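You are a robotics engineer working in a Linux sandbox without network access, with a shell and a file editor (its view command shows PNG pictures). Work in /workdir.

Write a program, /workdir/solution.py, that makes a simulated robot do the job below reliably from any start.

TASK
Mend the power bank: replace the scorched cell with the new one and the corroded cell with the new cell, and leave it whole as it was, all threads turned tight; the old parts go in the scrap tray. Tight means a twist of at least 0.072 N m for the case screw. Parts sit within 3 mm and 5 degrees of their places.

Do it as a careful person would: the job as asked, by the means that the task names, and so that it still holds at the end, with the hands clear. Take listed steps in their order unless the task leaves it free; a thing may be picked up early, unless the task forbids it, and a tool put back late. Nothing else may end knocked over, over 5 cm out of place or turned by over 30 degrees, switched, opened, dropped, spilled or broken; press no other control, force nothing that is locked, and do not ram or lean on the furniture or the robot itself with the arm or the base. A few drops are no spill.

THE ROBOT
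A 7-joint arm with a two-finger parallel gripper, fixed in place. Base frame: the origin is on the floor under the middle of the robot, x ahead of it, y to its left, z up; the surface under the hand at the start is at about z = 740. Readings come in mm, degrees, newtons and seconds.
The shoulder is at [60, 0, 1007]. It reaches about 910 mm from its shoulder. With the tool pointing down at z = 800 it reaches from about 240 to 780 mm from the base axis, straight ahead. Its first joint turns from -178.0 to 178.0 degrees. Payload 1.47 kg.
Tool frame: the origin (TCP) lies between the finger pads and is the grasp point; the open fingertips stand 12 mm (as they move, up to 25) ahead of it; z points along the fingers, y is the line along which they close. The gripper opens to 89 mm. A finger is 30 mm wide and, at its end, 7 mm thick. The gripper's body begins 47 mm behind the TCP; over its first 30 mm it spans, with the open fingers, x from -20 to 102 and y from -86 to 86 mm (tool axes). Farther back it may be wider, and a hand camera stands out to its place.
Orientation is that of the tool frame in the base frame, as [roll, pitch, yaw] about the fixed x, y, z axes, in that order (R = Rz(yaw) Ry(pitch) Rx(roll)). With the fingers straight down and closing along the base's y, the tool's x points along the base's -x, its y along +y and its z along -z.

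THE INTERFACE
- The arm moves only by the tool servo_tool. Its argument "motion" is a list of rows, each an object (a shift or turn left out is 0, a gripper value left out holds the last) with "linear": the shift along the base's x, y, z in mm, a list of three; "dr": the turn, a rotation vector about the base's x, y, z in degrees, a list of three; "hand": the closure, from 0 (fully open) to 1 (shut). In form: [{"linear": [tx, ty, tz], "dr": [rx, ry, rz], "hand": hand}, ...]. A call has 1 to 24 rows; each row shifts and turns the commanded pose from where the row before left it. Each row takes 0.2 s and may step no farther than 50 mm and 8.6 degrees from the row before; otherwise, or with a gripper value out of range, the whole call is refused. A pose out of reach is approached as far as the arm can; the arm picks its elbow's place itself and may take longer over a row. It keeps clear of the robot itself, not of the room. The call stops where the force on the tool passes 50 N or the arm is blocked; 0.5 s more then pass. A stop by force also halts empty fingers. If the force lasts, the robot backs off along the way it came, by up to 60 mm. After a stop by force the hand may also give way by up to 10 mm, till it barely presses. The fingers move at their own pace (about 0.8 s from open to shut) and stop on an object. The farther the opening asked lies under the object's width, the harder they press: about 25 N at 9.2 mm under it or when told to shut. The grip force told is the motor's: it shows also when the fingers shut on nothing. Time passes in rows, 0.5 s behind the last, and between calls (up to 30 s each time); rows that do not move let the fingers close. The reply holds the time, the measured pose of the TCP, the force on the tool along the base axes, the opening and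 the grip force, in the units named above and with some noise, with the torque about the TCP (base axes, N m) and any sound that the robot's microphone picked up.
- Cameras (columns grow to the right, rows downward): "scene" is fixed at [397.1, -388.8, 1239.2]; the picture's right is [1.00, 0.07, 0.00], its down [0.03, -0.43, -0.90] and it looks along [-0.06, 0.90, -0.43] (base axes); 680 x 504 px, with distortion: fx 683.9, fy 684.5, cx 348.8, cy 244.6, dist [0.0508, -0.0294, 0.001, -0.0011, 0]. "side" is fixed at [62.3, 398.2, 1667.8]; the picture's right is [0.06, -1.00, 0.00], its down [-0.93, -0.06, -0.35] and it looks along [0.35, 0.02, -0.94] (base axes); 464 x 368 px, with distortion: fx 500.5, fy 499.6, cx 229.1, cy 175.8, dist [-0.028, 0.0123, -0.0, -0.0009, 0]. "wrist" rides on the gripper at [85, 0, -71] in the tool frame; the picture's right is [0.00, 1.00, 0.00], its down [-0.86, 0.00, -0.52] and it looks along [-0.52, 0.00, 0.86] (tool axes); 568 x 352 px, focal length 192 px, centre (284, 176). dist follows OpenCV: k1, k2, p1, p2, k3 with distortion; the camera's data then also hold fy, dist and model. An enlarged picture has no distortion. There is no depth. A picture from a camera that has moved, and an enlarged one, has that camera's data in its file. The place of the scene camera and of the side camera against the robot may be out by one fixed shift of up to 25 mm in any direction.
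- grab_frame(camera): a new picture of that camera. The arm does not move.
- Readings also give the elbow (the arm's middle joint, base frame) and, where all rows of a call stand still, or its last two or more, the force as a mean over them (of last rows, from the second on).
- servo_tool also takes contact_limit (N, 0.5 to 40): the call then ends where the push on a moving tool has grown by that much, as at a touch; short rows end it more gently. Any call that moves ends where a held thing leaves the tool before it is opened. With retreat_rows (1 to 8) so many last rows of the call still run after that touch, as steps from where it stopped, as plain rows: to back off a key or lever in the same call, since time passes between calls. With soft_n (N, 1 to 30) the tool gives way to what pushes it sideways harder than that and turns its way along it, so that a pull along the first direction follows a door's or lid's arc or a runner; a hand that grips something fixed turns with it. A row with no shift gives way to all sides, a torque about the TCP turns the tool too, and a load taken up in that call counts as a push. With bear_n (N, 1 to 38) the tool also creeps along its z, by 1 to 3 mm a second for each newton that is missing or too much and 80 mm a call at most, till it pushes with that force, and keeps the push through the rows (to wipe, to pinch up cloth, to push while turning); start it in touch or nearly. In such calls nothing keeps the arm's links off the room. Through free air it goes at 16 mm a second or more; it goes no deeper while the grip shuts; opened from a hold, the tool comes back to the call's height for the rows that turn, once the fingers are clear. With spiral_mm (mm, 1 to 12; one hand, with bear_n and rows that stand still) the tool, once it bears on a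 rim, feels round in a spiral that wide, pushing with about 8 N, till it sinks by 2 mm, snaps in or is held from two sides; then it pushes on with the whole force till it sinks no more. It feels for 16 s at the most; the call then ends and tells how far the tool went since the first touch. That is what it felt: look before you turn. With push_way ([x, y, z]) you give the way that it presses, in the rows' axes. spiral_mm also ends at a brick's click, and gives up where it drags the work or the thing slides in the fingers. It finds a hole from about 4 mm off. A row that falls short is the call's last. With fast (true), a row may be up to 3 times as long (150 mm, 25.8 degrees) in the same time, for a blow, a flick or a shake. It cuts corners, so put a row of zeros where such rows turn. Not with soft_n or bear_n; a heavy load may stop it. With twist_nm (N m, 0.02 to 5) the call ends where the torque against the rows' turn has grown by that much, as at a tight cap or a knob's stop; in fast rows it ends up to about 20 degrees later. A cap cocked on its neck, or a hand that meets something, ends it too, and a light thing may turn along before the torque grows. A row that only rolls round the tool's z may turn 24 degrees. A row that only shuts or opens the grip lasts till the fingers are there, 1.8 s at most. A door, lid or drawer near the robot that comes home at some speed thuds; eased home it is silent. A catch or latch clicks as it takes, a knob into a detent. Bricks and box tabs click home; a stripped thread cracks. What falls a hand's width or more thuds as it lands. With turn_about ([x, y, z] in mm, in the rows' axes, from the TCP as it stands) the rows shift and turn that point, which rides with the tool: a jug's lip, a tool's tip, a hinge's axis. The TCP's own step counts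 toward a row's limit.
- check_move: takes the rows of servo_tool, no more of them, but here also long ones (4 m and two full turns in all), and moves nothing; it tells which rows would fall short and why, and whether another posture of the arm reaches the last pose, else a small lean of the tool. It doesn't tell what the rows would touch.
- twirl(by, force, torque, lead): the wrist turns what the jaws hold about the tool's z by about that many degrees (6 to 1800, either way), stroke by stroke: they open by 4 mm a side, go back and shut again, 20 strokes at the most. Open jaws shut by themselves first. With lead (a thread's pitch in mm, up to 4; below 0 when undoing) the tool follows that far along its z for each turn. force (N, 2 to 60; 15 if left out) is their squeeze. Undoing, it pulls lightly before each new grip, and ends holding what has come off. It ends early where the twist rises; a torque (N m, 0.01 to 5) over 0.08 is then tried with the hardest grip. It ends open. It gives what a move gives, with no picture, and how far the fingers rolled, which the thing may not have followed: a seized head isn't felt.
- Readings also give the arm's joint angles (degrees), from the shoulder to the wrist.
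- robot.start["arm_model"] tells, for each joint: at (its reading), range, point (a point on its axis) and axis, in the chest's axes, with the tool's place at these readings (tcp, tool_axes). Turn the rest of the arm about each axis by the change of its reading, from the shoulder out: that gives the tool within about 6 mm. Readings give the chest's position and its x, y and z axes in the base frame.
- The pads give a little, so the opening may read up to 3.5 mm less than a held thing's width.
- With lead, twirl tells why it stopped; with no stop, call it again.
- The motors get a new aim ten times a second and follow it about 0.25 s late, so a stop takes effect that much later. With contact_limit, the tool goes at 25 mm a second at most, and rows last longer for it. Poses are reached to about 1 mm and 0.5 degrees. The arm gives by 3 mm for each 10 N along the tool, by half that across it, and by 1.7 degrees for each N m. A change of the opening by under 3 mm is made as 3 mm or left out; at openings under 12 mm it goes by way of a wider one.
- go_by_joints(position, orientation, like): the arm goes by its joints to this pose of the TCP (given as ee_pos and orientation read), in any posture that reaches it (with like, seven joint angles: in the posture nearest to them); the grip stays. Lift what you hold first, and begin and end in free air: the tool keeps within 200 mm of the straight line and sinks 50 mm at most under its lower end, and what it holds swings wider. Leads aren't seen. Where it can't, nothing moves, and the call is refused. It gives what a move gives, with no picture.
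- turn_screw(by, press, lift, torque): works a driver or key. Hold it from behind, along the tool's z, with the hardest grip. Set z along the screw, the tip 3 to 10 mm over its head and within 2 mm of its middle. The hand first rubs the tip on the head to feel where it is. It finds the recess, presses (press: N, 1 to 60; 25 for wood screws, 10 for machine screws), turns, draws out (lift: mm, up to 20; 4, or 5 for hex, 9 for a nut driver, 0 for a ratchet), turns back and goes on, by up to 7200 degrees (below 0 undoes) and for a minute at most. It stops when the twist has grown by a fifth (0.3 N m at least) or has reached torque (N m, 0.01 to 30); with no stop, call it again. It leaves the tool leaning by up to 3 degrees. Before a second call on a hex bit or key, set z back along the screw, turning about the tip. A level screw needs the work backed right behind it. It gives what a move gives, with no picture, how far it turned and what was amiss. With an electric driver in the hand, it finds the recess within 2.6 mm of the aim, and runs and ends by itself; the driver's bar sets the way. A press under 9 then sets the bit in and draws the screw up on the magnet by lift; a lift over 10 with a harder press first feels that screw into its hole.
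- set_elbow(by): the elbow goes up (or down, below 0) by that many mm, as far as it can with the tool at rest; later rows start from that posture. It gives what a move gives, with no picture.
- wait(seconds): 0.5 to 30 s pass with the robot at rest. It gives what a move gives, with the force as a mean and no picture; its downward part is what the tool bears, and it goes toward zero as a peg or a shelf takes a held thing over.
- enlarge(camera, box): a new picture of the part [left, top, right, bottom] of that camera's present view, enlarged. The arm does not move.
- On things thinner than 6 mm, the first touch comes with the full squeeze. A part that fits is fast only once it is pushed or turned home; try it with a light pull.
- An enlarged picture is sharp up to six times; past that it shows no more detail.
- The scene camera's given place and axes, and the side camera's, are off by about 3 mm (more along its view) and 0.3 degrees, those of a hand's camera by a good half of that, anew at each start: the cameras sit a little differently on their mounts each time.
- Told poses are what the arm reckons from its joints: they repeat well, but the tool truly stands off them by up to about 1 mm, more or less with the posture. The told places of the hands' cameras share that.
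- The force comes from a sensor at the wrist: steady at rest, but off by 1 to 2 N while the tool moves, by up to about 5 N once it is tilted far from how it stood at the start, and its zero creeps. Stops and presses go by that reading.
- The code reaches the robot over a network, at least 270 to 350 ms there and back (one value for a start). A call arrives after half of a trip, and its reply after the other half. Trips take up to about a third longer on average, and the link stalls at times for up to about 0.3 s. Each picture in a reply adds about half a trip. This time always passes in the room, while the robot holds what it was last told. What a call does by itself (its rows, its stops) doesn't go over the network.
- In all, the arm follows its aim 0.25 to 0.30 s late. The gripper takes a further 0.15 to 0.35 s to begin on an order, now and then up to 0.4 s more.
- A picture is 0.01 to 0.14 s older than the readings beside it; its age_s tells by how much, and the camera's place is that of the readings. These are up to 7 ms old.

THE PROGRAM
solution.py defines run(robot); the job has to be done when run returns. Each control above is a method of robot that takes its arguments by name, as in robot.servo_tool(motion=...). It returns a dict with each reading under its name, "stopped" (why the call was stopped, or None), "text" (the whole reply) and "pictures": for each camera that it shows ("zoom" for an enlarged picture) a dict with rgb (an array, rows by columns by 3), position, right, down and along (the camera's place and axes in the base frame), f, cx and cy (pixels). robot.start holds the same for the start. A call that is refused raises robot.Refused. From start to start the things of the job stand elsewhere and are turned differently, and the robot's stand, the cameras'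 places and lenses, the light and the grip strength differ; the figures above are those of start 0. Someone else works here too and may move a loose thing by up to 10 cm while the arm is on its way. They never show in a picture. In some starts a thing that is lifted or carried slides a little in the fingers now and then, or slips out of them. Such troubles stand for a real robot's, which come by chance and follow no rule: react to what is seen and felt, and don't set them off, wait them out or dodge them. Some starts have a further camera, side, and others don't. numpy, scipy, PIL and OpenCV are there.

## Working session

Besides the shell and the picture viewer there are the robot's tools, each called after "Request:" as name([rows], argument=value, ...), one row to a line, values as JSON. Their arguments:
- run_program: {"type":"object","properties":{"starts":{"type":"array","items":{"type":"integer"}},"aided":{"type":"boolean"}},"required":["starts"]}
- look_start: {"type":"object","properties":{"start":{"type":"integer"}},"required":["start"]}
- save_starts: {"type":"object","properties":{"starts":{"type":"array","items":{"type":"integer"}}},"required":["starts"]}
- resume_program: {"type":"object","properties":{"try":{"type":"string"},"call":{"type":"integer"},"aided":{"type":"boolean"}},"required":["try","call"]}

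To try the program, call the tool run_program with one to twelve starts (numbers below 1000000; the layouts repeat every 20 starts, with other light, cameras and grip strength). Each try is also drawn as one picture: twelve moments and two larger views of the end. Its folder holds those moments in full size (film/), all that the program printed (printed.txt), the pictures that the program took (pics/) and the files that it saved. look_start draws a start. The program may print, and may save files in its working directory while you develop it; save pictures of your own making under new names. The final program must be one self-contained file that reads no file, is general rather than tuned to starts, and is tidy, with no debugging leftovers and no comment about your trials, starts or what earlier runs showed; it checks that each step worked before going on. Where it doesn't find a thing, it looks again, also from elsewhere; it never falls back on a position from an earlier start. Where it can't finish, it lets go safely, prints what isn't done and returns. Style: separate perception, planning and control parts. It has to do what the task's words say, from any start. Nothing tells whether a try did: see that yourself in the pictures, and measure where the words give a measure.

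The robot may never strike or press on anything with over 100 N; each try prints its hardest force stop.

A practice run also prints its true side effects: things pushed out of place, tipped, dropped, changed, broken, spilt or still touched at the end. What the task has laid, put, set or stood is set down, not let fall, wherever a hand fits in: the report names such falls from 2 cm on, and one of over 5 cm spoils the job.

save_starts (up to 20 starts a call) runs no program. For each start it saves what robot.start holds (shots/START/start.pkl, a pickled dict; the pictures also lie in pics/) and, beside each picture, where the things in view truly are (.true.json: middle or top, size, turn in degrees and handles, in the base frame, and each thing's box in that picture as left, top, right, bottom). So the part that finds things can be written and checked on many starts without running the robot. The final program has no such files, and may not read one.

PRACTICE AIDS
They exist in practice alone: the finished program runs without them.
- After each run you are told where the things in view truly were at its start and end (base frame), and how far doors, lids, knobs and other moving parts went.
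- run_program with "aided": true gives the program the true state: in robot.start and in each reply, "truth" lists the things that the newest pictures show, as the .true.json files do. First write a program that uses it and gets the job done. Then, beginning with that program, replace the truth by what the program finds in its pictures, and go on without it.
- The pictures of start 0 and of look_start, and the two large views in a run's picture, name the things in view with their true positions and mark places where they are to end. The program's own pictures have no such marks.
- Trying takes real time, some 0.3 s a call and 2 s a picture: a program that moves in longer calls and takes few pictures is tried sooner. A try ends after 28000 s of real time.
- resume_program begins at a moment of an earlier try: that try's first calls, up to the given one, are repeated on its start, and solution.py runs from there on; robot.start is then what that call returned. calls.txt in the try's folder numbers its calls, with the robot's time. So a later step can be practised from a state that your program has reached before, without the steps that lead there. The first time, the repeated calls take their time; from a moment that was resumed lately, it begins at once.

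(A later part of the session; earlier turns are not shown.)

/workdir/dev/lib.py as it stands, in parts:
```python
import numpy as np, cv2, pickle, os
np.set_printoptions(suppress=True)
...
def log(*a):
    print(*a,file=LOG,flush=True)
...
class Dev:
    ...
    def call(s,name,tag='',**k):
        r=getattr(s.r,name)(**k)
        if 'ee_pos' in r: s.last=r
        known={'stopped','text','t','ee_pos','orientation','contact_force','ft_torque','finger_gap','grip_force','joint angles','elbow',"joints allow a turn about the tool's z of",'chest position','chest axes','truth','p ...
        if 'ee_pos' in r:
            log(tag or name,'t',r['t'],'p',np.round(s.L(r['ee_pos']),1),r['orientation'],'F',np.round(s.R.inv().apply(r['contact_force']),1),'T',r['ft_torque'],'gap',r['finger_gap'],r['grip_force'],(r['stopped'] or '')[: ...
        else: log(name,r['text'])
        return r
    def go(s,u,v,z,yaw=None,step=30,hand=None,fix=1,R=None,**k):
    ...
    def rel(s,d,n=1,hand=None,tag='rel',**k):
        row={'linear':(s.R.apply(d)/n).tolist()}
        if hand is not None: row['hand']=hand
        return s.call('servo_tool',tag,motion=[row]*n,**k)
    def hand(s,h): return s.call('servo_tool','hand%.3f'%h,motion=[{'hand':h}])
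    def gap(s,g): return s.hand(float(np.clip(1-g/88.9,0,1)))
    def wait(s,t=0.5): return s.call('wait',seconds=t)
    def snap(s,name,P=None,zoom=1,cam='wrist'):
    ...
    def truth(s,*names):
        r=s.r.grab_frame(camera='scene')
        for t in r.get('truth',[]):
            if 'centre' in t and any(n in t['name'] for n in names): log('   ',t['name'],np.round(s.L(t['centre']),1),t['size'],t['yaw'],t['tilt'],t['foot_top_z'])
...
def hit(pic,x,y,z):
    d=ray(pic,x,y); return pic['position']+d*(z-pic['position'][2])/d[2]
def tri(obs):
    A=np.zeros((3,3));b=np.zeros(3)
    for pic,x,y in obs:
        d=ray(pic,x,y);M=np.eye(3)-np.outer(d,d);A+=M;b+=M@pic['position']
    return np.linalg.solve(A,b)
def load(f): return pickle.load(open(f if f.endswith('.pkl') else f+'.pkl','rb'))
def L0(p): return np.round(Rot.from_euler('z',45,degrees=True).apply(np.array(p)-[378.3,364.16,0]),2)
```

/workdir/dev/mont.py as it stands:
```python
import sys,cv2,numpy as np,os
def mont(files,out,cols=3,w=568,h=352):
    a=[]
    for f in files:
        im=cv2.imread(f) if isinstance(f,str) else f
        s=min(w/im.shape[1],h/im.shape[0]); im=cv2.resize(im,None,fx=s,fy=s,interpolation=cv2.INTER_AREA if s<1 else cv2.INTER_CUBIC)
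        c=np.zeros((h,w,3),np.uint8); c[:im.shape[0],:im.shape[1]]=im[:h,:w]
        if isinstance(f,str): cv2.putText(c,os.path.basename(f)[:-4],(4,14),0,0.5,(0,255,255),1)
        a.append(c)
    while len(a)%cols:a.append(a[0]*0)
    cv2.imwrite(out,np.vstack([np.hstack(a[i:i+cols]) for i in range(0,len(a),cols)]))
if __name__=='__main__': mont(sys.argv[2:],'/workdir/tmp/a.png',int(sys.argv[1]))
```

```bash
cd /workdir/runs/006*; cat log.txt; python3 ../../dev/mont.py 3 a?.png
```

```text
rel t 249.9 p [-60.    0.2 866.6] [-179.4, -1.1, -109.2] F [0.1 0.3 0.9] T [-0.01, 0.02, 0.01] gap 9.0 25.0 stopped in row 14: the force on the tool changed by as much as was asked; the commanded pose now lies on the r 
wait t 251.2 p [-60.    0.2 866.6] [-179.4, -1.1, -109.2] F [0.1 0.4 0.7] T [-0.04, 0.03, 0.01] gap 9.0 24.5  {'mean force': [0.27, 0.13, 0.71]}
    case screw [-59.5  -0.3 838. ] [9.0, 9.0, 14.0] 43.0 0 [831.0, 845.0]
    case screw [ 59.3  -0.3 833. ] [9.0, 9.0, 14.0] -45.0 0 [826.0, 840.0]
hand0.798 t 253.6 p [-60.    0.2 866.6] [-179.4, -1.1, -109.2] F [-0.   0.1  0.6] T [-0.01, 0.02, 0.01] gap 17.6 0.1  {'mean force': [0.23, 0.16, 0.62]}
rel t 254.7 p [-59.6   0.5 886.4] [-179.3, -1.0, -109.2] F [-0.   0.3  0. ] T [-0.04, 0.02, 0.0] gap 17.6 0.1  
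    case screw [-59.5  -0.3 838. ] [9.0, 9.0, 14.0] 43.0 0 [831.0, 845.0]
    case screw [ 59.3  -0.3 833. ] [9.0, 9.0, 14.0] -45.0 0 [826.0, 840.0]
go t 259.3 p [-60.    0.6 900.5] [-180.0, -0.1, 135.2] F [-0.1 -0.2  0.3] T [0.01, -0.03, 0.0] gap 17.6 0.0  
go t 260.4 p [-59.1  -0.3 900.5] [-180.0, -0.1, 135.2] F [-0.1 -0.1  0.2] T [0.01, 0.0, 0.0] gap 17.6 0.1  
go t 262.0 p [ 59.1  -0.1 900.5] [180.0, -0.1, 134.9] F [-0.2  0.1  0.2] T [-0.03, 0.0, 0.01] gap 17.6 0.0  
go t 263.0 p [ 59.3   0.1 898.9] [179.7, 0.3, 134.8] F [-0.   0.1  0.2] T [-0.01, 0.02, 0.0] gap 17.6 0.1  
go t 264.7 p [ 59.7   0.  862.8] [179.9, 0.0, 134.8] F [0.1 0.  0.6] T [0.02, 0.0, 0.01] gap 17.6 0.1  
go t 265.8 p [ 60.    0.1 861.4] [180.0, 0.0, 135.3] F [-0.1  0.1  0.4] T [-0.01, 0.01, 0.01] gap 17.6 0.0  
twirl t 330.2 p [ 59.9  -0.3 863.2] [-179.4, -0.4, -124.3] F [0.2 0.2 0.4] T [-0.01, 0.05, 0.01] gap 15.2 0.1  {'mean force': [0.38, -0.05, 0.19], 'fingers rolled': -820.0, 'strokes': 6}
    case screw [-59.5  -0.3 838. ] [9.0, 9.0, 14.0] 43.0 0 [831.0, 845.0]
    case screw [ 60.  -1. 835.] [9.0, 9.0, 14.0] 54.0 0 [828.0, 842.0]
twirl t 406.6 p [ 59.6  -0.6 866.1] [-179.4, 0.1, -124.2] F [-0.3  0.3  0.5] T [-0.07, 0.02, 0.01] gap 14.8 0.1  {'mean force': [0.27, 0.26, 0.48], 'fingers rolled': -900.0, 'strokes': 6}
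    case screw [-59.5  -0.3 838. ] [9.0, 9.0, 14.0] 43.0 0 [831.0, 845.0]
    case screw [ 59.3  -0.3 837. ] [9.0, 9.0, 14.0] -126.0 0 [830.0, 844.0]
twirl t 458.0 p [ 59.4   0.1 871.4] [-179.3, 0.3, -108.7] F [-0.3  0.3  0.3] T [-0.06, 0.03, 0.01] gap 9.0 25.0 it has come off its thread and is still held {'fingers rolled': -540.0, 'strokes': 5}
    case screw [-59.5  -0.3 838. ] [9.0, 9.0, 14.0] 43.0 0 [831.0, 845.0]
    case screw [ 59.3  -0.3 843. ] [9.0, 9.0, 14.0] 39.0 1 [836.0, 850.0]
rel t 462.5 p [ 59.4  -0.1 866.6] [-179.4, 0.3, -108.7] F [0.4 0.9 0.7] T [-0.07, 0.12, 0.01] gap 9.0 24.8 stopped in row 14: the force on the tool changed by as much as was asked; the commanded pose now lies on the r 
wait t 463.8 p [ 59.4  -0.1 866.6] [-179.4, 0.3, -108.7] F [0.1 0.8 0.6] T [-0.07, 0.11, 0.01] gap 9.0 24.9  {'mean force': [0.65, 0.48, 0.6]}
    case screw [-59.5  -0.3 838. ] [9.0, 9.0, 14.0] 43.0 0 [831.0, 845.0]
    case screw [ 59.3  -0.3 838. ] [9.0, 9.0, 14.0] 39.0 0 [831.0, 845.0]
hand0.798 t 466.2 p [ 59.4  -0.1 866.6] [-179.4, 0.3, -108.7] F [0.1 0.6 0.6] T [-0.06, 0.1, 0.02] gap 17.6 0.0  {'mean force': [0.53, 0.54, 0.55]}
rel t 467.3 p [ 59.4   0.  886.9] [-179.3, 0.3, -108.6] F [-0.   0.7  0.3] T [-0.07, 0.08, 0.01] gap 17.6 0.0  
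    case screw [-59.5  -0.3 838. ] [9.0, 9.0, 14.0] 43.0 0 [831.0, 845.0]
    case screw [ 59.3  -0.3 838. ] [9.0, 9.0, 14.0] 39.0 0 [831.0, 845.0]
go t 471.9 p [ 59.4  -0.3 899. ] [-179.8, 0.1, 135.1] F [-0.   0.4  0. ] T [-0.04, 0.06, 0.02] gap 53.4 0.0  
go t 472.9 p [ 59.1  -0.3 900.2] [179.8, -0.2, 135.3] F [-0.1  0.6  0.4] T [-0.07, 0.05, 0.02] gap 53.4 0.0  
go t 474.2 p [  0.7   0.2 899.7] [-179.8, 0.1, 134.7] F [0.2 0.9 0.4] T [-0.08, 0.12, 0.01] gap 53.4 0.0  
go t 475.2 p [ -0.7   0.9 899.8] [-179.8, 0.0, 134.8] F [-0.   0.6  0.4] T [-0.06, 0.07, 0.01] gap 53.4 0.1  
go t 476.7 p [ -0.   -0.7 835.7] [179.9, -0.2, 135.2] F [-0.5  0.4  0.9] T [-0.06, -0.01, 0.02] gap 53.4 0.2  
go t 477.7 p [  0.3   0.  834.7] [179.9, -0.2, 135.2] F [-0.2  0.4  0.3] T [-0.06, 0.04, 0.01] gap 53.4 0.1  
hand1.000 t 479.4 p [ -0.2   0.2 835.2] [179.9, -0.1, 135.2] F [-0.4 -0.   0.8] T [-0.09, 0.02, 0.01] gap 32.0 24.7  {'mean force': [-0.16, 0.42, 0.75]}
rel t 482.7 p [  0.3  -0.  843.9] [179.9, -0.2, 135.3] F [-0.2  0.4 -2.9] T [-0.05, 0.04, 0.02] gap 32.0 24.8  
wait t 484.1 p [  0.4   0.  843.9] [179.9, -0.2, 135.2] F [-0.1  0.4 -2.9] T [-0.06, 0.04, 0.02] gap 32.0 24.9  {'mean force': [0.17, 0.47, -2.92]}
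    lower case [  0.6   0.4 793. ] [140.0, 32.0, 87.0] -45.0 0 [750.0, 837.0]
    circuit board [ -0.1  -0.3 828. ] [132.0, 24.0, 16.0] -45.0 0 [820.0, 836.0]
    top cover [  0.6   0.4 816. ] [140.0, 32.0, 56.0] -45.0 0 [788.0, 844.0]
    case screw [-58.8   0.4 841. ] [9.0, 9.0, 14.0] 43.0 0 [834.0, 848.0]
    case screw [ 60.    0.4 841. ] [9.0, 9.0, 14.0] 39.0 0 [834.0, 848.0]
```

View /workdir/tmp/a.png

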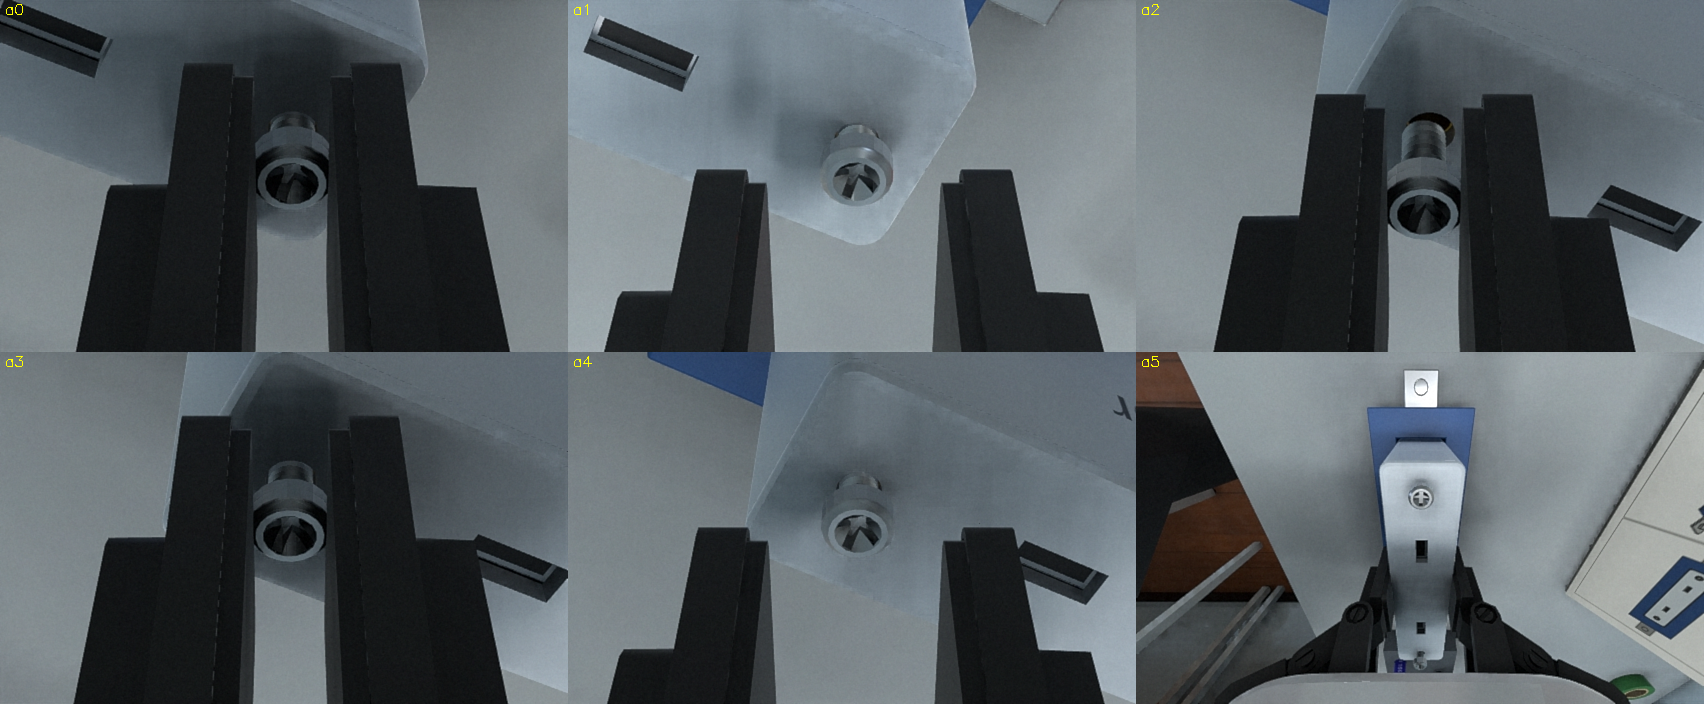

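```bash
cd /workdir; python3 - <<'E'
s=open('dev/lib.py').read()
s=s.replace("import numpy as np, cv2, pickle, os","import numpy as np, cv2, pickle, os, time\nT0=time.time()")
s=s.replace("log(tag or name,'t',r['t'],","log(tag or name,'t',r['t'],int(time.time()-T0),")
s=s.replace("    def hand(s,h)","""    def roll(s,deg,dz=0,**k):
        n=int(np.ceil(abs(deg)/23.9))
        return s.call('servo_tool','roll',motion=[{'dr':[0,0,deg/n],'linear':[0,0,dz/n]}]*n,**k)
    def hand(s,h)""")
open('dev/lib.py','w').write(s)
E
cat > solution.py <<'E'
import sys; sys.path.insert(0,'/workdir/dev')
from lib import *
def run(robot):
    d=Dev(robot,(378.3,364.16),-45)
    d.rel([0,0,30],3); d.go(-59.5,0,900,180,fix=0); d.snap('a0',(-59.5,0,870),6)
    d.go(205,28,900,180,fix=0); d.go(205,28,808,180,fix=0); d.snap('a1',(205,28,772),6); d.truth('case screw')
    d.rel([0,0,-14],24,contact_limit=3); d.wait(); d.snap('a2',(205,28,772),6); d.truth('case screw')
    d.gap(18); d.rel([0,0,20]); d.snap('a3',(205,28,772),6); d.truth('case screw')
    d.go(205,28,900,180,fix=0)
    d.go(59.5,0,900,90,fix=0)
    q=d.last['joint angles'][6]; d.roll(-(160-q))
    d.go(59.5,0,861.8,step=10,fix=0)
    for i in range(7):
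        d.hand(1); d.roll(320,0.7); log(d.last['joint angles'])
        if i>=5: d.rel([0,0,3],3); d.wait(); d.truth('case screw','lower'); d.rel([0,0,-3],3)
        if i==6: break
        d.gap(15); d.roll(-320)
    d.truth('case screw')
E
```

```text
(no output)
```

Request:
resume_program(try="004_start0", call=18, aided=true)

```text
start 0: the program ran to its end; ended at 355 s after 54 calls; force stops 0; side effects: pb screw1 is still touched; picture: runs/007_start0/film.png
truly, at the start (base frame, mm): lower case middle [378.0, 364.0, 789.0], turned -45.0 degrees; circuit board middle [378.0, 364.0, 824.0], turned -45.0 degrees; top cover middle [378.0, 364.0, 808.0], turned -45.0 degrees; cell middle [514.0, 189.0, 776.0], turned -45.0 degrees; cell middle [557.0, 146.0, 776.0], turned -45.0 degrees; case screw middle [336.0, 406.0, 833.0], turned -45.0 degrees; case screw middle [420.0, 322.0, 833.0], turned -45.0 degrees; scrap tray top [215.0, 542.0, 742.0], turned -50.0 degrees; stubby screwdriver middle [578.0, 214.0, 792.0], turned -3.0 degrees; leaflet middle [504.0, 634.0, 873.0], turned -46.0 degrees; scrap tray middle [215.0, 542.0, 755.0], turned -50.0 degrees
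truly, at the end (base frame, mm): lower case middle [378.0, 364.0, 789.0], turned -45.0 degrees; circuit board middle [377.0, 364.0, 824.0], turned -45.0 degrees; top cover middle [378.0, 364.0, 808.0], turned -45.0 degrees; cell middle [514.0, 189.0, 776.0], turned -45.0 degrees; cell middle [557.0, 146.0, 776.0], turned -45.0 degrees; case screw middle [543.0, 240.0, 767.0], turned -73.0 degrees; case screw middle [420.0, 322.0, 838.0], turned 28.0 degrees; scrap tray top [215.0, 542.0, 742.0], turned -50.0 degrees; stubby screwdriver middle [578.0, 214.0, 792.0], turned -3.0 degrees; leaflet middle [504.0, 634.0, 873.0], turned -46.0 degrees; scrap tray middle [215.0, 542.0, 755.0], turned -50.0 degrees
```

```bash
cd /workdir/runs/007*; cut -c1-170 log.txt; python3 ../../dev/mont.py 2 a?.png
```

```text
rel t 247.8 9 p [-59.9  -0.2 902.6] [-179.4, -1.0, -109.2] F [-0.   0.4 -0.1] T [-0.05, 0.06, 0.0] gap 9.0 24.9  
go t 251.4 11 p [-59.7   0.2 898.9] [-179.9, 0.0, 135.3] F [-0.5  0.4 -0.1] T [-0.08, 0.0, 0.01] gap 9.0 24.5  
go t 254.7 12 p [204.7  27.9 900. ] [179.9, 0.1, 135.0] F [-0.5  0.1 -0.1] T [-0.05, -0.04, 0.01] gap 9.0 24.7  
go t 256.3 13 p [204.7  29.2 807.3] [-180.0, 0.0, 135.0] F [-0.2  0.4  0.1] T [-0.06, 0.02, 0.01] gap 9.0 25.0  
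    case screw [204.3  28.7 779. ] [9.0, 9.0, 14.0] -73.0 1 [772.0, 786.0]
    case screw [ 59.3  -0.3 833. ] [9.0, 9.0, 14.0] -45.0 0 [826.0, 840.0]
rel t 263.0 17 p [205.   28.5 796.3] [-180.0, 0.0, 134.9] F [ 0.  -0.1  0.5] T [0.0, 0.0, 0.01] gap 9.0 24.6 stopped in row 24: the force on the tool changed by as much a
wait t 264.3 17 p [205.   28.7 796.3] [-180.0, 0.0, 134.9] F [ 0.  -0.1  0.1] T [0.01, 0.0, 0.01] gap 9.0 25.4  {'mean force': [-0.06, -0.1, 0.15]}
    case screw [204.3  28.7 767. ] [9.0, 9.0, 14.0] -73.0 1 [760.0, 774.0]
    case screw [ 59.3  -0.3 833. ] [9.0, 9.0, 14.0] -45.0 0 [826.0, 840.0]
hand0.798 t 266.8 19 p [205.   28.7 796.3] [-180.0, 0.0, 134.9] F [ 0.1 -0.1 -0.1] T [0.01, 0.01, 0.0] gap 17.6 0.1  {'mean force': [-0.02, -0.06, -0.04]}
rel t 267.9 19 p [205.   27.7 815.3] [-180.0, 0.0, 134.9] F [ 0.  -0.1  0.1] T [0.0, 0.0, 0.0] gap 17.6 0.1  
    case screw [204.3  28.7 767. ] [9.0, 9.0, 14.0] -73.0 0 [760.0, 774.0]
    case screw [ 59.3  -0.3 833. ] [9.0, 9.0, 14.0] -45.0 0 [826.0, 840.0]
go t 270.2 21 p [205.1  28.4 900.6] [-180.0, 0.0, 134.9] F [-0.4 -0.6 -0.4] T [0.01, -0.09, 0.0] gap 17.6 0.1  
go t 273.4 22 p [ 59.7  -0.3 899.3] [179.9, -0.1, 44.9] F [-0.   0.1  0.1] T [-0.02, 0.03, 0.0] gap 17.6 0.0  
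roll t 275.6 22 p [ 60.1   0.2 899.5] [180.0, 0.0, -113.8] F [ 0.1 -0.1  0.3] T [0.0, 0.0, 0.0] gap 17.6 0.1  
go t 277.3 23 p [ 59.1   0.6 862. ] [-180.0, 0.0, -113.4] F [-0.2  0.2  0.1] T [-0.05, 0.01, 0.0] gap 17.6 0.1  
hand1.000 t 278.9 23 p [ 59.2   0.4 862. ] [-180.0, 0.0, -113.5] F [-0.1  0.2  0.1] T [-0.04, 0.0, -0.01] gap 9.0 24.8  {'mean force': [0.02, 0.21, 0.21]}
roll t 282.6 26 p [ 59.6   0.2 862.4] [-179.9, 0.1, -153.5] F [ 1.  -0.1  0.2] T [0.0, 0.01, 0.02] gap 9.0 24.8  
[-22.7, 26.5, 69.3, 121.1, -31.5, 53.3, -142.1]
hand0.831 t 284.0 26 p [ 59.7   0.5 861.9] [-179.9, 0.0, -153.7] F [ 0.4 -0.1  0.1] T [0.05, 0.04, 0.0] gap 14.8 0.0  {'mean force': [0.12, -0.45, 0.46]}
roll t 287.6 28 p [ 59.8   0.3 862.1] [-179.9, -0.3, -113.9] F [-0.1  0.1  0.3] T [-0.01, -0.01, 0.0] gap 14.8 0.1  
hand1.000 t 289.1 28 p [ 59.7   0.6 862. ] [-180.0, -0.1, -113.7] F [0.  0.  0.3] T [-0.04, 0.01, 0.01] gap 9.0 24.7  {'mean force': [-0.02, 0.11, 0.19]}
roll t 292.8 31 p [ 59.9   0.7 862.5] [179.8, -0.1, -153.5] F [-0.6 -0.7  2.3] T [0.0, -0.01, 0.0] gap 9.0 24.8  
[-22.5, 26.3, 68.8, 121.0, -30.7, 53.1, -142.8]
hand0.831 t 294.3 32 p [ 59.3   0.1 862.1] [179.9, -0.1, -153.3] F [-0.1  0.1  0.2] T [-0.01, 0.01, 0.01] gap 14.8 0.1  {'mean force': [0.19, -0.12, 1.06]}
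roll t 297.9 33 p [ 59.9   0.4 861.9] [180.0, -0.3, -113.7] F [-0.1 -0.   0.1] T [-0.02, -0.01, 0.01] gap 14.8 0.1  
hand1.000 t 299.6 34 p [ 59.5  -0.4 861.9] [180.0, -0.3, -113.5] F [ 0.7 -0.1  0.1] T [-0.02, -0.02, 0.0] gap 9.0 24.9  {'mean force': [0.17, -0.3, 0.17]}
roll t 303.2 38 p [ 59.5   0.5 862.6] [-180.0, -0.1, -153.4] F [-0.2 -0.5  2.4] T [-0.08, 0.0, 0.0] gap 9.0 25.1  
[-22.1, 25.8, 68.4, 121.1, -30.4, 53.0, -143.0]
hand0.831 t 304.7 39 p [ 59.5   0.2 861.7] [179.9, -0.1, -153.4] F [-0.   0.1  0.4] T [-0.02, 0.02, 0.01] gap 14.8 0.1  {'mean force': [-0.07, 0.02, 1.22]}
roll t 308.3 40 p [ 59.9   0.1 861.9] [179.9, 0.0, -113.6] F [-0.1 -0.   0.1] T [-0.02, -0.01, 0.01] gap 14.8 0.0  
hand1.000 t 309.9 41 p [ 59.9   0.  861.9] [179.9, 0.0, -113.4] F [-0.1 -0.1  0. ] T [0.01, 0.03, 0.0] gap 9.0 24.8  {'mean force': [-0.1, 0.04, 0.07]}
roll t 313.7 44 p [ 59.3   0.2 862.5] [180.0, -0.2, -153.4] F [ 0.4 -1.1  2.7] T [-0.04, 0.01, 0.02] gap 9.0 25.3  
[-21.5, 25.2, 67.7, 121.1, -29.6, 52.8, -143.5]
hand0.831 t 315.4 45 p [ 59.2   0.  861.5] [180.0, -0.1, -153.5] F [-0.1 -0.   0.4] T [-0.01, -0.02, 0.01] gap 14.8 0.0  {'mean force': [-0.18, -0.03, 1.02]}
roll t 319.1 46 p [ 59.4   0.2 861.8] [179.8, -0.1, -113.8] F [0.1 0.5 0.1] T [-0.04, 0.06, 0.01] gap 14.8 0.0  
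hand1.000 t 320.7 47 p [ 59.4   0.2 861.8] [179.8, -0.1, -113.5] F [0.1 0.4 0.2] T [-0.03, 0.06, 0.01] gap 9.0 25.0  {'mean force': [0.31, 0.23, 0.19]}
roll t 324.4 50 p [ 59.5  -0.3 862.5] [179.9, -0.3, -153.4] F [-0.2  0.2  0.2] T [-0.1, -0.05, 0.02] gap 9.0 24.6  
[-21.2, 24.8, 67.2, 121.2, -28.9, 52.6, -144.0]
hand0.831 t 325.8 51 p [ 59.2  -0.  861.4] [179.9, -0.3, -153.6] F [-0.1  0.2  0.2] T [-0.02, 0.03, 0.01] gap 14.8 0.1  {'mean force': [0.02, 0.11, 0.43]}
roll t 329.5 52 p [ 58.7   0.1 861.7] [180.0, 0.0, -113.8] F [0.4 0.2 0.3] T [0.02, 0.05, 0.01] gap 14.8 0.1  
hand1.000 t 330.9 52 p [ 59.1   0.  861.3] [180.0, 0.0, -113.6] F [1.  0.1 0.5] T [0.01, -0.03, 0.02] gap 9.0 24.5  {'mean force': [0.49, -0.37, 0.4]}
roll t 334.6 55 p [ 59.4   0.2 862. ] [-179.9, 0.0, -153.4] F [0.6 0.3 0. ] T [-0.05, 0.03, 0.02] gap 9.0 24.8  
[-20.6, 24.1, 66.4, 121.4, -28.5, 52.1, -144.2]
rel t 336.0 56 p [ 58.7  -0.3 863.9] [-179.8, 0.1, -153.7] F [-0.8  0.5 -2.4] T [-0.11, -0.05, 0.01] gap 9.0 24.7  
wait t 337.4 57 p [ 58.9  -0.2 864. ] [-179.8, 0.0, -153.7] F [-0.8  0.2 -2.1] T [-0.12, -0.02, 0.01] gap 9.0 24.9  {'mean force': [-0.43, 0.68, -2.22]}
    lower case [ -0.1  -0.3 790. ] [140.0, 32.0, 87.0] -45.0 1 [746.0, 835.0]
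    case screw [204.3  28.7 767. ] [9.0, 9.0, 14.0] -73.0 0 [760.0, 774.0]
    case screw [ 58.6  -1.  839. ] [9.0, 9.0, 14.0] 68.0 1 [832.0, 846.0]
rel t 339.3 59 p [ 59.7   0.2 862.3] [-180.0, 0.1, -153.7] F [ 0.3  0.6 -0.3] T [-0.06, 0.04, 0.0] gap 9.0 24.7  
hand0.831 t 340.7 60 p [ 59.2   0.2 862.2] [-180.0, 0.0, -153.7] F [-0.4  0.4  0.3] T [-0.08, -0.01, 0.01] gap 14.8 0.1  {'mean force': [0.17, 0.4, 0.11]}
roll t 344.4 61 p [ 59.3  -0.  861.9] [179.9, -0.1, -113.7] F [-0.1 -0.   0.3] T [-0.02, -0.01, 0.01] gap 14.8 0.0  
hand1.000 t 346.0 61 p [ 59.2  -0.1 861.9] [179.9, -0.1, -113.4] F [-0.2  0.1  0.5] T [-0.03, -0.01, 0.0] gap 9.4 24.8  {'mean force': [-0.07, 0.18, 0.4]}
roll t 349.8 64 p [ 59.    0.1 862.5] [180.0, 0.1, -153.5] F [0.5 0.1 0.9] T [-0.05, 0.04, 0.01] gap 9.4 25.1  
[-20.4, 23.8, 66.2, 121.5, -28.0, 51.8, -144.6]
rel t 351.2 65 p [ 58.9  -0.3 864.6] [180.0, 0.1, -153.4] F [-0.4  0.1  0.2] T [-0.05, -0.02, 0.0] gap 9.4 25.3  
wait t 352.5 66 p [ 58.9  -0.3 864.5] [180.0, 0.1, -153.4] F [-0.4  0.1  0.3] T [-0.06, -0.03, 0.01] gap 9.4 25.1  {'mean force': [-0.16, 0.37, 0.29]}
    lower case [ -0.1  -0.3 789. ] [140.0, 32.0, 87.0] -45.0 0 [746.0, 833.0]
    case screw [204.3  28.7 767. ] [9.0, 9.0, 14.0] -73.0 0 [760.0, 774.0]
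    case screw [ 58.6  -1.  840. ] [9.0, 9.0, 14.0] 28.0 0 [833.0, 847.0]
rel t 354.5 68 p [ 58.9  -0.1 862.3] [180.0, 0.0, -153.4] F [-0.1  0.4  0.4] T [-0.05, 0.04, 0.01] gap 9.4 24.8  
    case screw [204.3  28.7 767. ] [9.0, 9.0, 14.0] -73.0 0 [760.0, 774.0]
    case screw [ 59.3  -0.3 838. ] [9.0, 9.0, 14.0] 28.0 0 [831.0, 845.0]
```

View /workdir/tmp/a.png

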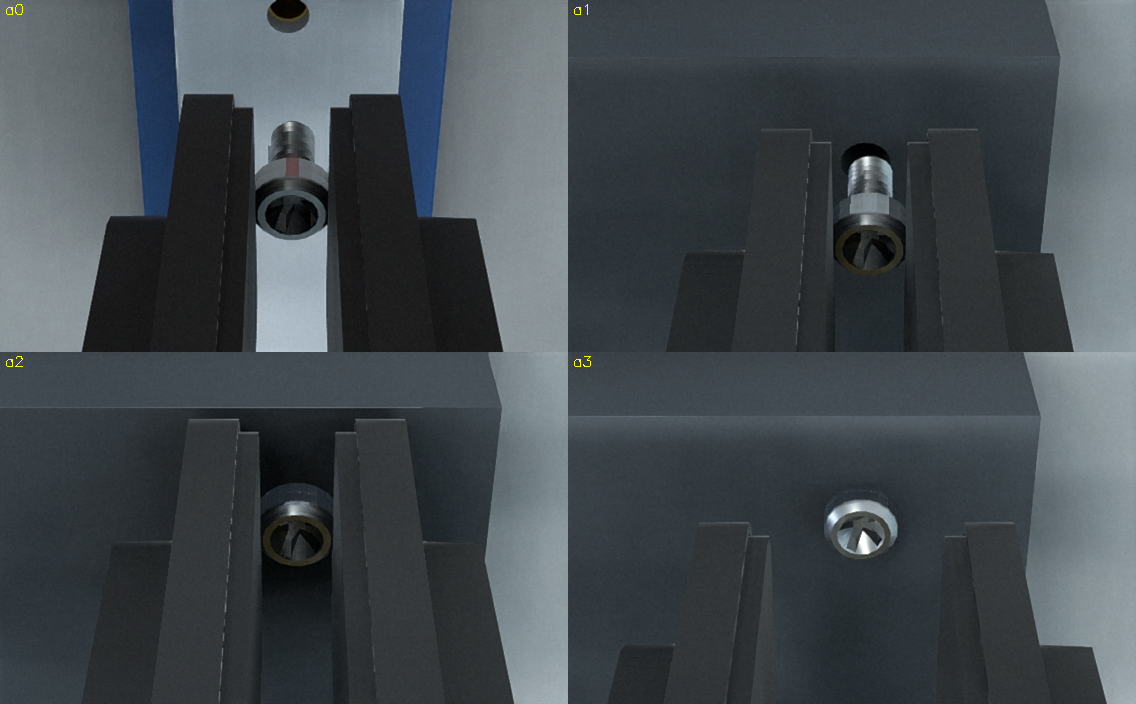

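```bash
cd /workdir; tail -7 runs/007*/calls.txt; cat > solution.py <<'E'
import sys; sys.path.insert(0,'/workdir/dev')
from lib import *
def run(robot):
    d=Dev(robot,(378.3,364.16),-45)
    d.rel([0,0,8],8); d.rel([0,0,30],2); d.go(150,0,900,fix=0); d.roll(-200)
    d.go(295,28,900,0,fix=0); d.go(295,28,809,0,fix=0); d.snap('a1',(295,28,772),6); d.truth('case screw')
    d.rel([0,0,-14.4],24,contact_limit=3); d.wait();  d.truth('case screw')
    d.gap(18); d.rel([0,0,20]); d.truth('case screw')
    d.go(295,28,900,0,fix=0); d.go(0,0,900,0,hand=0.4,fix=0); d.snap('a2',(0,0,836),1.5)
    d.go(0,0,835,0,fix=0); d.hand(1)
    d.rel([0,0,20],20,contact_limit=10); d.wait(); d.truth('cover','lower','board')
    d.rel([0,0,50],10); d.truth('cover','lower','board')
    d.go(0,85,905,0,fix=0); d.go(0,85,800,0,fix=0); d.rel([0,0,-12],24,contact_limit=3); d.gap(55); d.go(0,85,900,0,fix=0)
    d.truth('cover','lower','board','cell')
    d.snap('b0',(0,0,800),6,'scene')
    d.go(0,0,900,0,fix=0); d.snap('b1',(0,0,820),2)
    d.go(0,0,900,90,fix=0); d.snap('b2',(0,0,820),2.8)
    d.go(0,75,880,90,fix=0); d.snap('b3',(0,0,800),2.8)
    d.go(0,-85,900,90,fix=0); d.snap('b4',(0,0,820),2)
E
```

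```text
66 346.0 s servo_tool
67 349.8 s servo_tool
68 351.2 s servo_tool
69 352.5 s wait
70 352.9 s grab_frame
71 354.5 s servo_tool
72 354.8 s grab_frame
```

Request:
resume_program(try="007_start0", call=69, aided=true)

```text
start 0: the program ran to its end; ended at 416 s after 40 calls; force stops 0; side effects: none; picture: runs/008_start0/film.png
truly, at the start (base frame, mm): lower case middle [378.0, 364.0, 789.0], turned -45.0 degrees; circuit board middle [378.0, 364.0, 824.0], turned -45.0 degrees; top cover middle [378.0, 364.0, 808.0], turned -45.0 degrees; cell middle [514.0, 189.0, 776.0], turned -45.0 degrees; cell middle [557.0, 146.0, 776.0], turned -45.0 degrees; case screw middle [336.0, 406.0, 833.0], turned -45.0 degrees; case screw middle [420.0, 322.0, 833.0], turned -45.0 degrees; scrap tray top [215.0, 542.0, 742.0], turned -50.0 degrees; stubby screwdriver middle [578.0, 214.0, 792.0], turned -3.0 degrees; leaflet middle [504.0, 634.0, 873.0], turned -46.0 degrees; scrap tray middle [215.0, 542.0, 755.0], turned -50.0 degrees
truly, at the end (base frame, mm): lower case middle [378.0, 364.0, 789.0], turned -45.0 degrees; circuit board middle [377.0, 364.0, 824.0], turned -45.0 degrees; top cover middle [438.0, 424.0, 768.0], turned -45.0 degrees; cell middle [348.0, 394.0, 782.0], turned -45.0 degrees; cell middle [514.0, 189.0, 776.0], turned -45.0 degrees; cell middle [378.0, 364.0, 782.0], turned -45.0 degrees; cell middle [557.0, 146.0, 776.0], turned -45.0 degrees; cell middle [408.0, 334.0, 782.0], turned -45.0 degrees; case screw middle [543.0, 240.0, 767.0], turned -73.0 degrees; case screw middle [606.0, 175.0, 767.0], turned 138.0 degrees; scorched cell middle [363.0, 379.0, 782.0], turned -45.0 degrees; corroded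 cell middle [393.0, 349.0, 782.0], turned -45.0 degrees; scrap tray top [215.0, 542.0, 742.0], turned -50.0 degrees; stubby screwdriver middle [578.0, 214.0, 792.0], turned -3.0 degrees; scrap tray middle [215.0, 542.0, 755.0], turned -50.0 degrees; leaflet middle [504.0, 634.0, 873.0], turned -46.0 degrees
```

```bash
cd /workdir/runs/008*; grep -v '^go' log.txt | cut -c1-170 ; python3 ../../dev/mont.py 3 a2.png b?.png; tail -1 calls.txt
```

```text
rel t 355.0 64 p [ 58.7  -0.2 873.5] [-180.0, 0.1, -153.5] F [-0.2  0.1  0.2] T [-0.03, 0.0, 0.01] gap 9.4 24.8  
rel t 356.3 64 p [ 59.4   0.2 902.5] [179.9, 0.0, -153.5] F [-0.   0.1  0.5] T [-0.02, 0.02, 0.0] gap 9.4 24.8  
roll t 360.6 66 p [149.8   0.4 900.6] [-180.0, -0.2, 6.6] F [-0.1  0.5  0.3] T [-0.05, 0.05, 0.01] gap 9.4 24.7  
    case screw [204.3  28.7 767. ] [9.0, 9.0, 14.0] -73.0 0 [760.0, 774.0]
    case screw [295.5  28.  785. ] [9.0, 9.0, 14.0] 137.0 0 [778.0, 792.0]
rel t 371.2 72 p [295.4  27.6 795.3] [180.0, 0.1, -44.9] F [-0.1  0.1  0.4] T [-0.03, 0.02, 0.01] gap 9.4 24.9  
wait t 372.5 73 p [295.3  27.5 795.4] [180.0, 0.1, -44.9] F [-0.1  0.1  0.4] T [-0.03, 0.02, 0.01] gap 9.4 25.2  {'mean force': [0.02, 0.17, 0.45]}
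    case screw [204.3  28.7 767. ] [9.0, 9.0, 14.0] -73.0 0 [760.0, 774.0]
    case screw [295.5  28.  771. ] [9.0, 9.0, 14.0] 137.0 0 [764.0, 778.0]
hand0.798 t 374.4 74 p [295.3  27.5 795.4] [179.7, -0.2, -44.9] F [-0.   0.3  0.9] T [-0.04, 0.04, 0.01] gap 17.9 0.0  {'mean force': [0.19, 0.26, 0.78]}
rel t 375.5 75 p [294.7  27.2 814.3] [179.7, -0.2, -44.9] F [-0.1  0.3  0.3] T [-0.05, 0.03, 0.01] gap 17.9 0.1  
    case screw [204.3  28.7 767. ] [9.0, 9.0, 14.0] -73.0 0 [760.0, 774.0]
    case screw [294.8  27.3 767. ] [9.0, 9.0, 14.0] 138.0 0 [760.0, 774.0]
hand1.000 t 383.9 78 p [ -0.1   0.1 835. ] [180.0, 0.0, -44.9] F [-0.3  0.1  0.7] T [-0.1, 0.02, 0.0] gap 32.0 24.1  {'mean force': [0.06, 0.39, 0.66]}
rel t 388.8 80 p [ -0.    0.3 855.8] [180.0, 0.0, -44.9] F [-0.1 -0.1 -0.3] T [-0.05, 0.02, 0.0] gap 32.0 25.4  
wait t 390.3 80 p [ -0.    0.2 855.5] [180.0, 0.0, -44.8] F [-0.1  0.1 -0.4] T [-0.03, 0.01, 0.01] gap 32.0 25.1  {'mean force': [0.03, 0.17, -0.39]}
    lower case [ -0.1  -0.3 789. ] [140.0, 32.0, 87.0] -45.0 0 [746.0, 833.0]
    circuit board [ -0.8  -1.  824. ] [132.0, 24.0, 16.0] -45.0 0 [816.0, 832.0]
    top cover [  0.6   0.4 828. ] [140.0, 32.0, 56.0] -45.0 0 [800.0, 856.0]
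rel t 393.6 83 p [ -0.5   0.4 906. ] [180.0, 0.0, -44.8] F [-0.3  0.4 -0.3] T [-0.09, 0.03, 0.01] gap 32.0 25.0  
    lower case [ -0.1  -0.3 789. ] [140.0, 32.0, 87.0] -45.0 0 [746.0, 833.0]
    circuit board [ -0.8  -1.  824. ] [132.0, 24.0, 16.0] -45.0 0 [816.0, 832.0]
    top cover [  0.6   0.4 879. ] [140.0, 32.0, 56.0] -45.0 0 [851.0, 907.0]
rel t 400.9 86 p [ -0.7  84.7 795.2] [180.0, 0.0, -45.3] F [-0.1  0.6  0.6] T [-0.07, -0.01, 0.03] gap 32.0 25.0 stopped in row 14: the force on the tool changed by as mu
hand0.381 t 402.3 87 p [ -0.7  84.7 795.2] [180.0, 0.0, -45.3] F [-0.1  0.4  0.2] T [-0.05, 0.04, 0.01] gap 55.4 0.0  {'mean force': [0.18, 0.31, 0.28]}
    lower case [ -0.1  -0.3 789. ] [140.0, 32.0, 87.0] -45.0 0 [746.0, 833.0]
    circuit board [ -0.8  -1.  824. ] [132.0, 24.0, 16.0] -45.0 0 [816.0, 832.0]
    top cover [ -0.1  84.5 768. ] [140.0, 32.0, 56.0] -45.0 0 [740.0, 796.0]
    cell [-42.5  -0.3 782. ] [16.0, 16.0, 65.0] -45.0 0 [750.0, 815.0]
    cell [219.8 -27.9 776. ] [16.0, 16.0, 65.0] -45.0 0 [744.0, 809.0]
    cell [ -0.1  -0.3 782. ] [16.0, 16.0, 65.0] -45.0 0 [750.0, 815.0]
    cell [280.6 -27.9 776. ] [16.0, 16.0, 65.0] -45.0 0 [744.0, 809.0]
    cell [ 42.3  -0.3 782. ] [16.0, 16.0, 65.0] -45.0 0 [750.0, 815.0]
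    scorched cell [-21.3  -0.3 782. ] [16.0, 16.0, 65.0] -45.0 0 [750.0, 815.0]
    corroded cell [ 21.1  -0.3 782. ] [16.0, 16.0, 65.0] -45.0 0 [750.0, 815.0]
109 415.4 s enlarge
```

View /workdir/tmp/a.png

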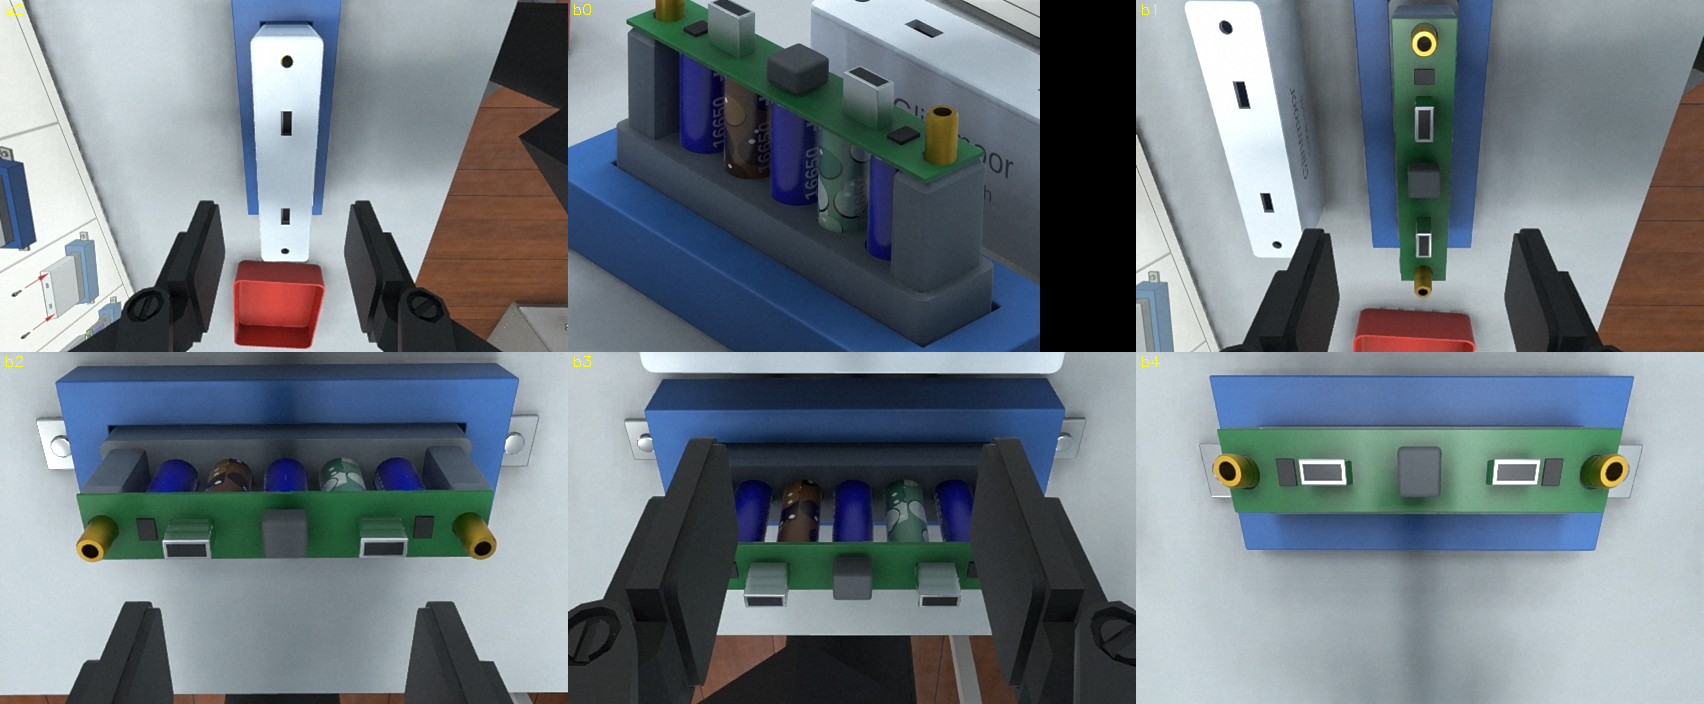

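```bash
cd /workdir/runs/008*; python3 -c "
import sys; sys.path.insert(0,'/workdir/dev')
from lib import *
b1,b2,b4=load('b1'),load('b2'),load('b4')
def t(n,*o): print(n,L0(tri(o)))
t('post-',(b2,90.5,549.5-352),(b4,1226.5-1136,470-352),(b1,1423-1136,291.5))
t('post+',(b2,482,547-352),(b4,1614-1136,470-352),(b1,1424-1136,43))
t('coil c1',(b2,263,521-352),(b4,1398-1136,448-352))
t('coil c2',(b2,308,557-352),(b4,1441-1136,495-352))
t('usb',(b2,163,540-352),(b4,1299-1136,459-352))
t('usb',(b2,210,558-352),(b4,1347-1136,486-352))
t('board',(b2,77,494-352),(b4,1218-1136,429-352))
t('board',(b2,492,491-352),(b4,1622-1136,428-352))
t('fix',(b2,56,380-352),(b4,1210-1136,376-352))
t('fix',(b2,518,378-352),(b4,1634-1136,377-352))
print(L0(hit(b4,1247-1136,549-352,766)),L0(hit(b4,1595-1136,549-352,766)))
print('edge',L0(hit(b2,284,694-352,740)))
"
cd /workdir; cat > solution.py <<'E'
import sys; sys.path.insert(0,'/workdir/dev')
from lib import *
def run(robot):
    d=Dev(robot,(378.3,364.16),-45)
    d.go(0,0,900,0,fix=0,hand=0.7); d.go(0,0,850,0,fix=0); d.rel([0,0,-12],24,contact_limit=2); d.rel([0,0,1]); d.hand(1); d.snap('a0',(0,0,820),2.5)
    d.rel([0,0,20],20,contact_limit=10); d.wait(); d.truth('lower','board'); d.snap('a1',(59,0,835),6,'scene')
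    d.go(0,0,890,0,fix=0); d.snap('a2',(0,0,860),1.5); d.go(0,-80,890,0,fix=0); d.go(0,-80,775,0,fix=0); d.rel([0,0,-12],24,contact_limit=3); d.truth('board'); d.gap(26); d.rel([0,0,20]); d.snap('a3',(0,-80,745),2.5)
    d.go(0,-80,900,0,fix=0); d.go(0,-40,890,90,fix=0,hand=0.3); d.snap('a4',(0,0,815),2.8)
    for k,(u,un) in enumerate(((-21.2,220),(21.2,280))):
        d.go(u,0,900,0,fix=0,hand=0.7); d.go(u,0,820,0,fix=0); d.hand(1); 
        d.rel([0,0,20],20,contact_limit=15); d.wait(); d.truth('lower','scor','corr'); d.rel([0,0,70],10); d.snap('c%d'%k,(u,0,870),2.5)
        d.go(-241,11+30*k-15,910,0,fix=0); d.go(-241,11+30*k-15,820,0,fix=0); d.rel([0,0,-12],24,contact_limit=3); d.gap(30);d.go(-241,11,900,0,fix=0); d.truth('scor','corr')
    d.go(0,-70,890,90,fix=0,hand=0.3); d.snap('c2',(0,0,790),2.8)
    d.go(220,-28,900,180,fix=0,hand=0.7); d.go(220,-28,814,180,fix=0); d.hand(1); d.rel([0,0,20],20,contact_limit=15); d.wait(); d.go(220,-28,910,180,fix=0); d.snap('c3',(220,-28,860),2.5)
    d.go(-21.2,0,910,180,fix=0); d.go(-21.2,0,853,180,fix=0); d.snap('c4',(-21.2,0,800),2.5)
    d.rel([0,0,-36],24,contact_limit=8); d.wait(); d.truth('cell')
E
```

```text
post- [-58.47   0.35 831.85]
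post+ [ 61.     0.8  832.11]
coil c1 [ -5.52   7.12 825.67]
coil c2 [  8.51  -5.82 826.15]
usb [-35.65   3.93 831.48]
usb [-21.94  -3.23 830.49]
board [-64.67  12.47 816.98]
board [ 66.71  13.16 817.92]
fix [-86.    34.72 763.19]
fix [ 90.03  34.82 764.64]
[-84.86 -32.58 766.  ] [ 89.68 -31.89 766.  ]
edge [  -0.1  -159.02  740.  ]
```

Request:
resume_program(try="008_start0", call=108, aided=true)

```text
start 0: the program ran to its end; ended at 540 s after 66 calls; force stops 0; side effects: pb cell1 is still touched; picture: runs/009_start0/film.png
truly, at the start (base frame, mm): lower case middle [378.0, 364.0, 789.0], turned -45.0 degrees; circuit board middle [378.0, 364.0, 824.0], turned -45.0 degrees; top cover middle [378.0, 364.0, 808.0], turned -45.0 degrees; cell middle [514.0, 189.0, 776.0], turned -45.0 degrees; cell middle [557.0, 146.0, 776.0], turned -45.0 degrees; case screw middle [336.0, 406.0, 833.0], turned -45.0 degrees; case screw middle [420.0, 322.0, 833.0], turned -45.0 degrees; scrap tray top [215.0, 542.0, 742.0], turned -50.0 degrees; stubby screwdriver middle [578.0, 214.0, 792.0], turned -3.0 degrees; leaflet middle [504.0, 634.0, 873.0], turned -46.0 degrees; scrap tray middle [215.0, 542.0, 755.0], turned -50.0 degrees
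truly, at the end (base frame, mm): lower case middle [378.0, 364.0, 789.0], turned -45.0 degrees; circuit board middle [321.0, 308.0, 748.0], turned -45.0 degrees; top cover middle [438.0, 424.0, 768.0], turned -45.0 degrees; cell middle [348.0, 394.0, 782.0], turned -45.0 degrees; cell middle [365.0, 378.0, 812.0], turned -45.0 degrees; cell middle [378.0, 364.0, 782.0], turned -45.0 degrees; cell middle [557.0, 146.0, 776.0], turned -45.0 degrees; cell middle [408.0, 334.0, 782.0], turned -45.0 degrees; case screw middle [543.0, 240.0, 767.0], turned -73.0 degrees; case screw middle [606.0, 175.0, 767.0], turned 138.0 degrees; scorched cell middle [205.0, 531.0, 774.0], turned -46.0 degrees; corroded cell middle [225.0, 553.0, 774.0], turned -45.0 degrees; scrap tray top [215.0, 542.0, 742.0], turned -50.0 degrees; scrap tray middle [215.0, 542.0, 755.0], turned -50.0 degrees; stubby screwdriver middle [578.0, 214.0, 792.0], turned -3.0 degrees; leaflet middle [504.0, 634.0, 873.0], turned -46.0 degrees
```

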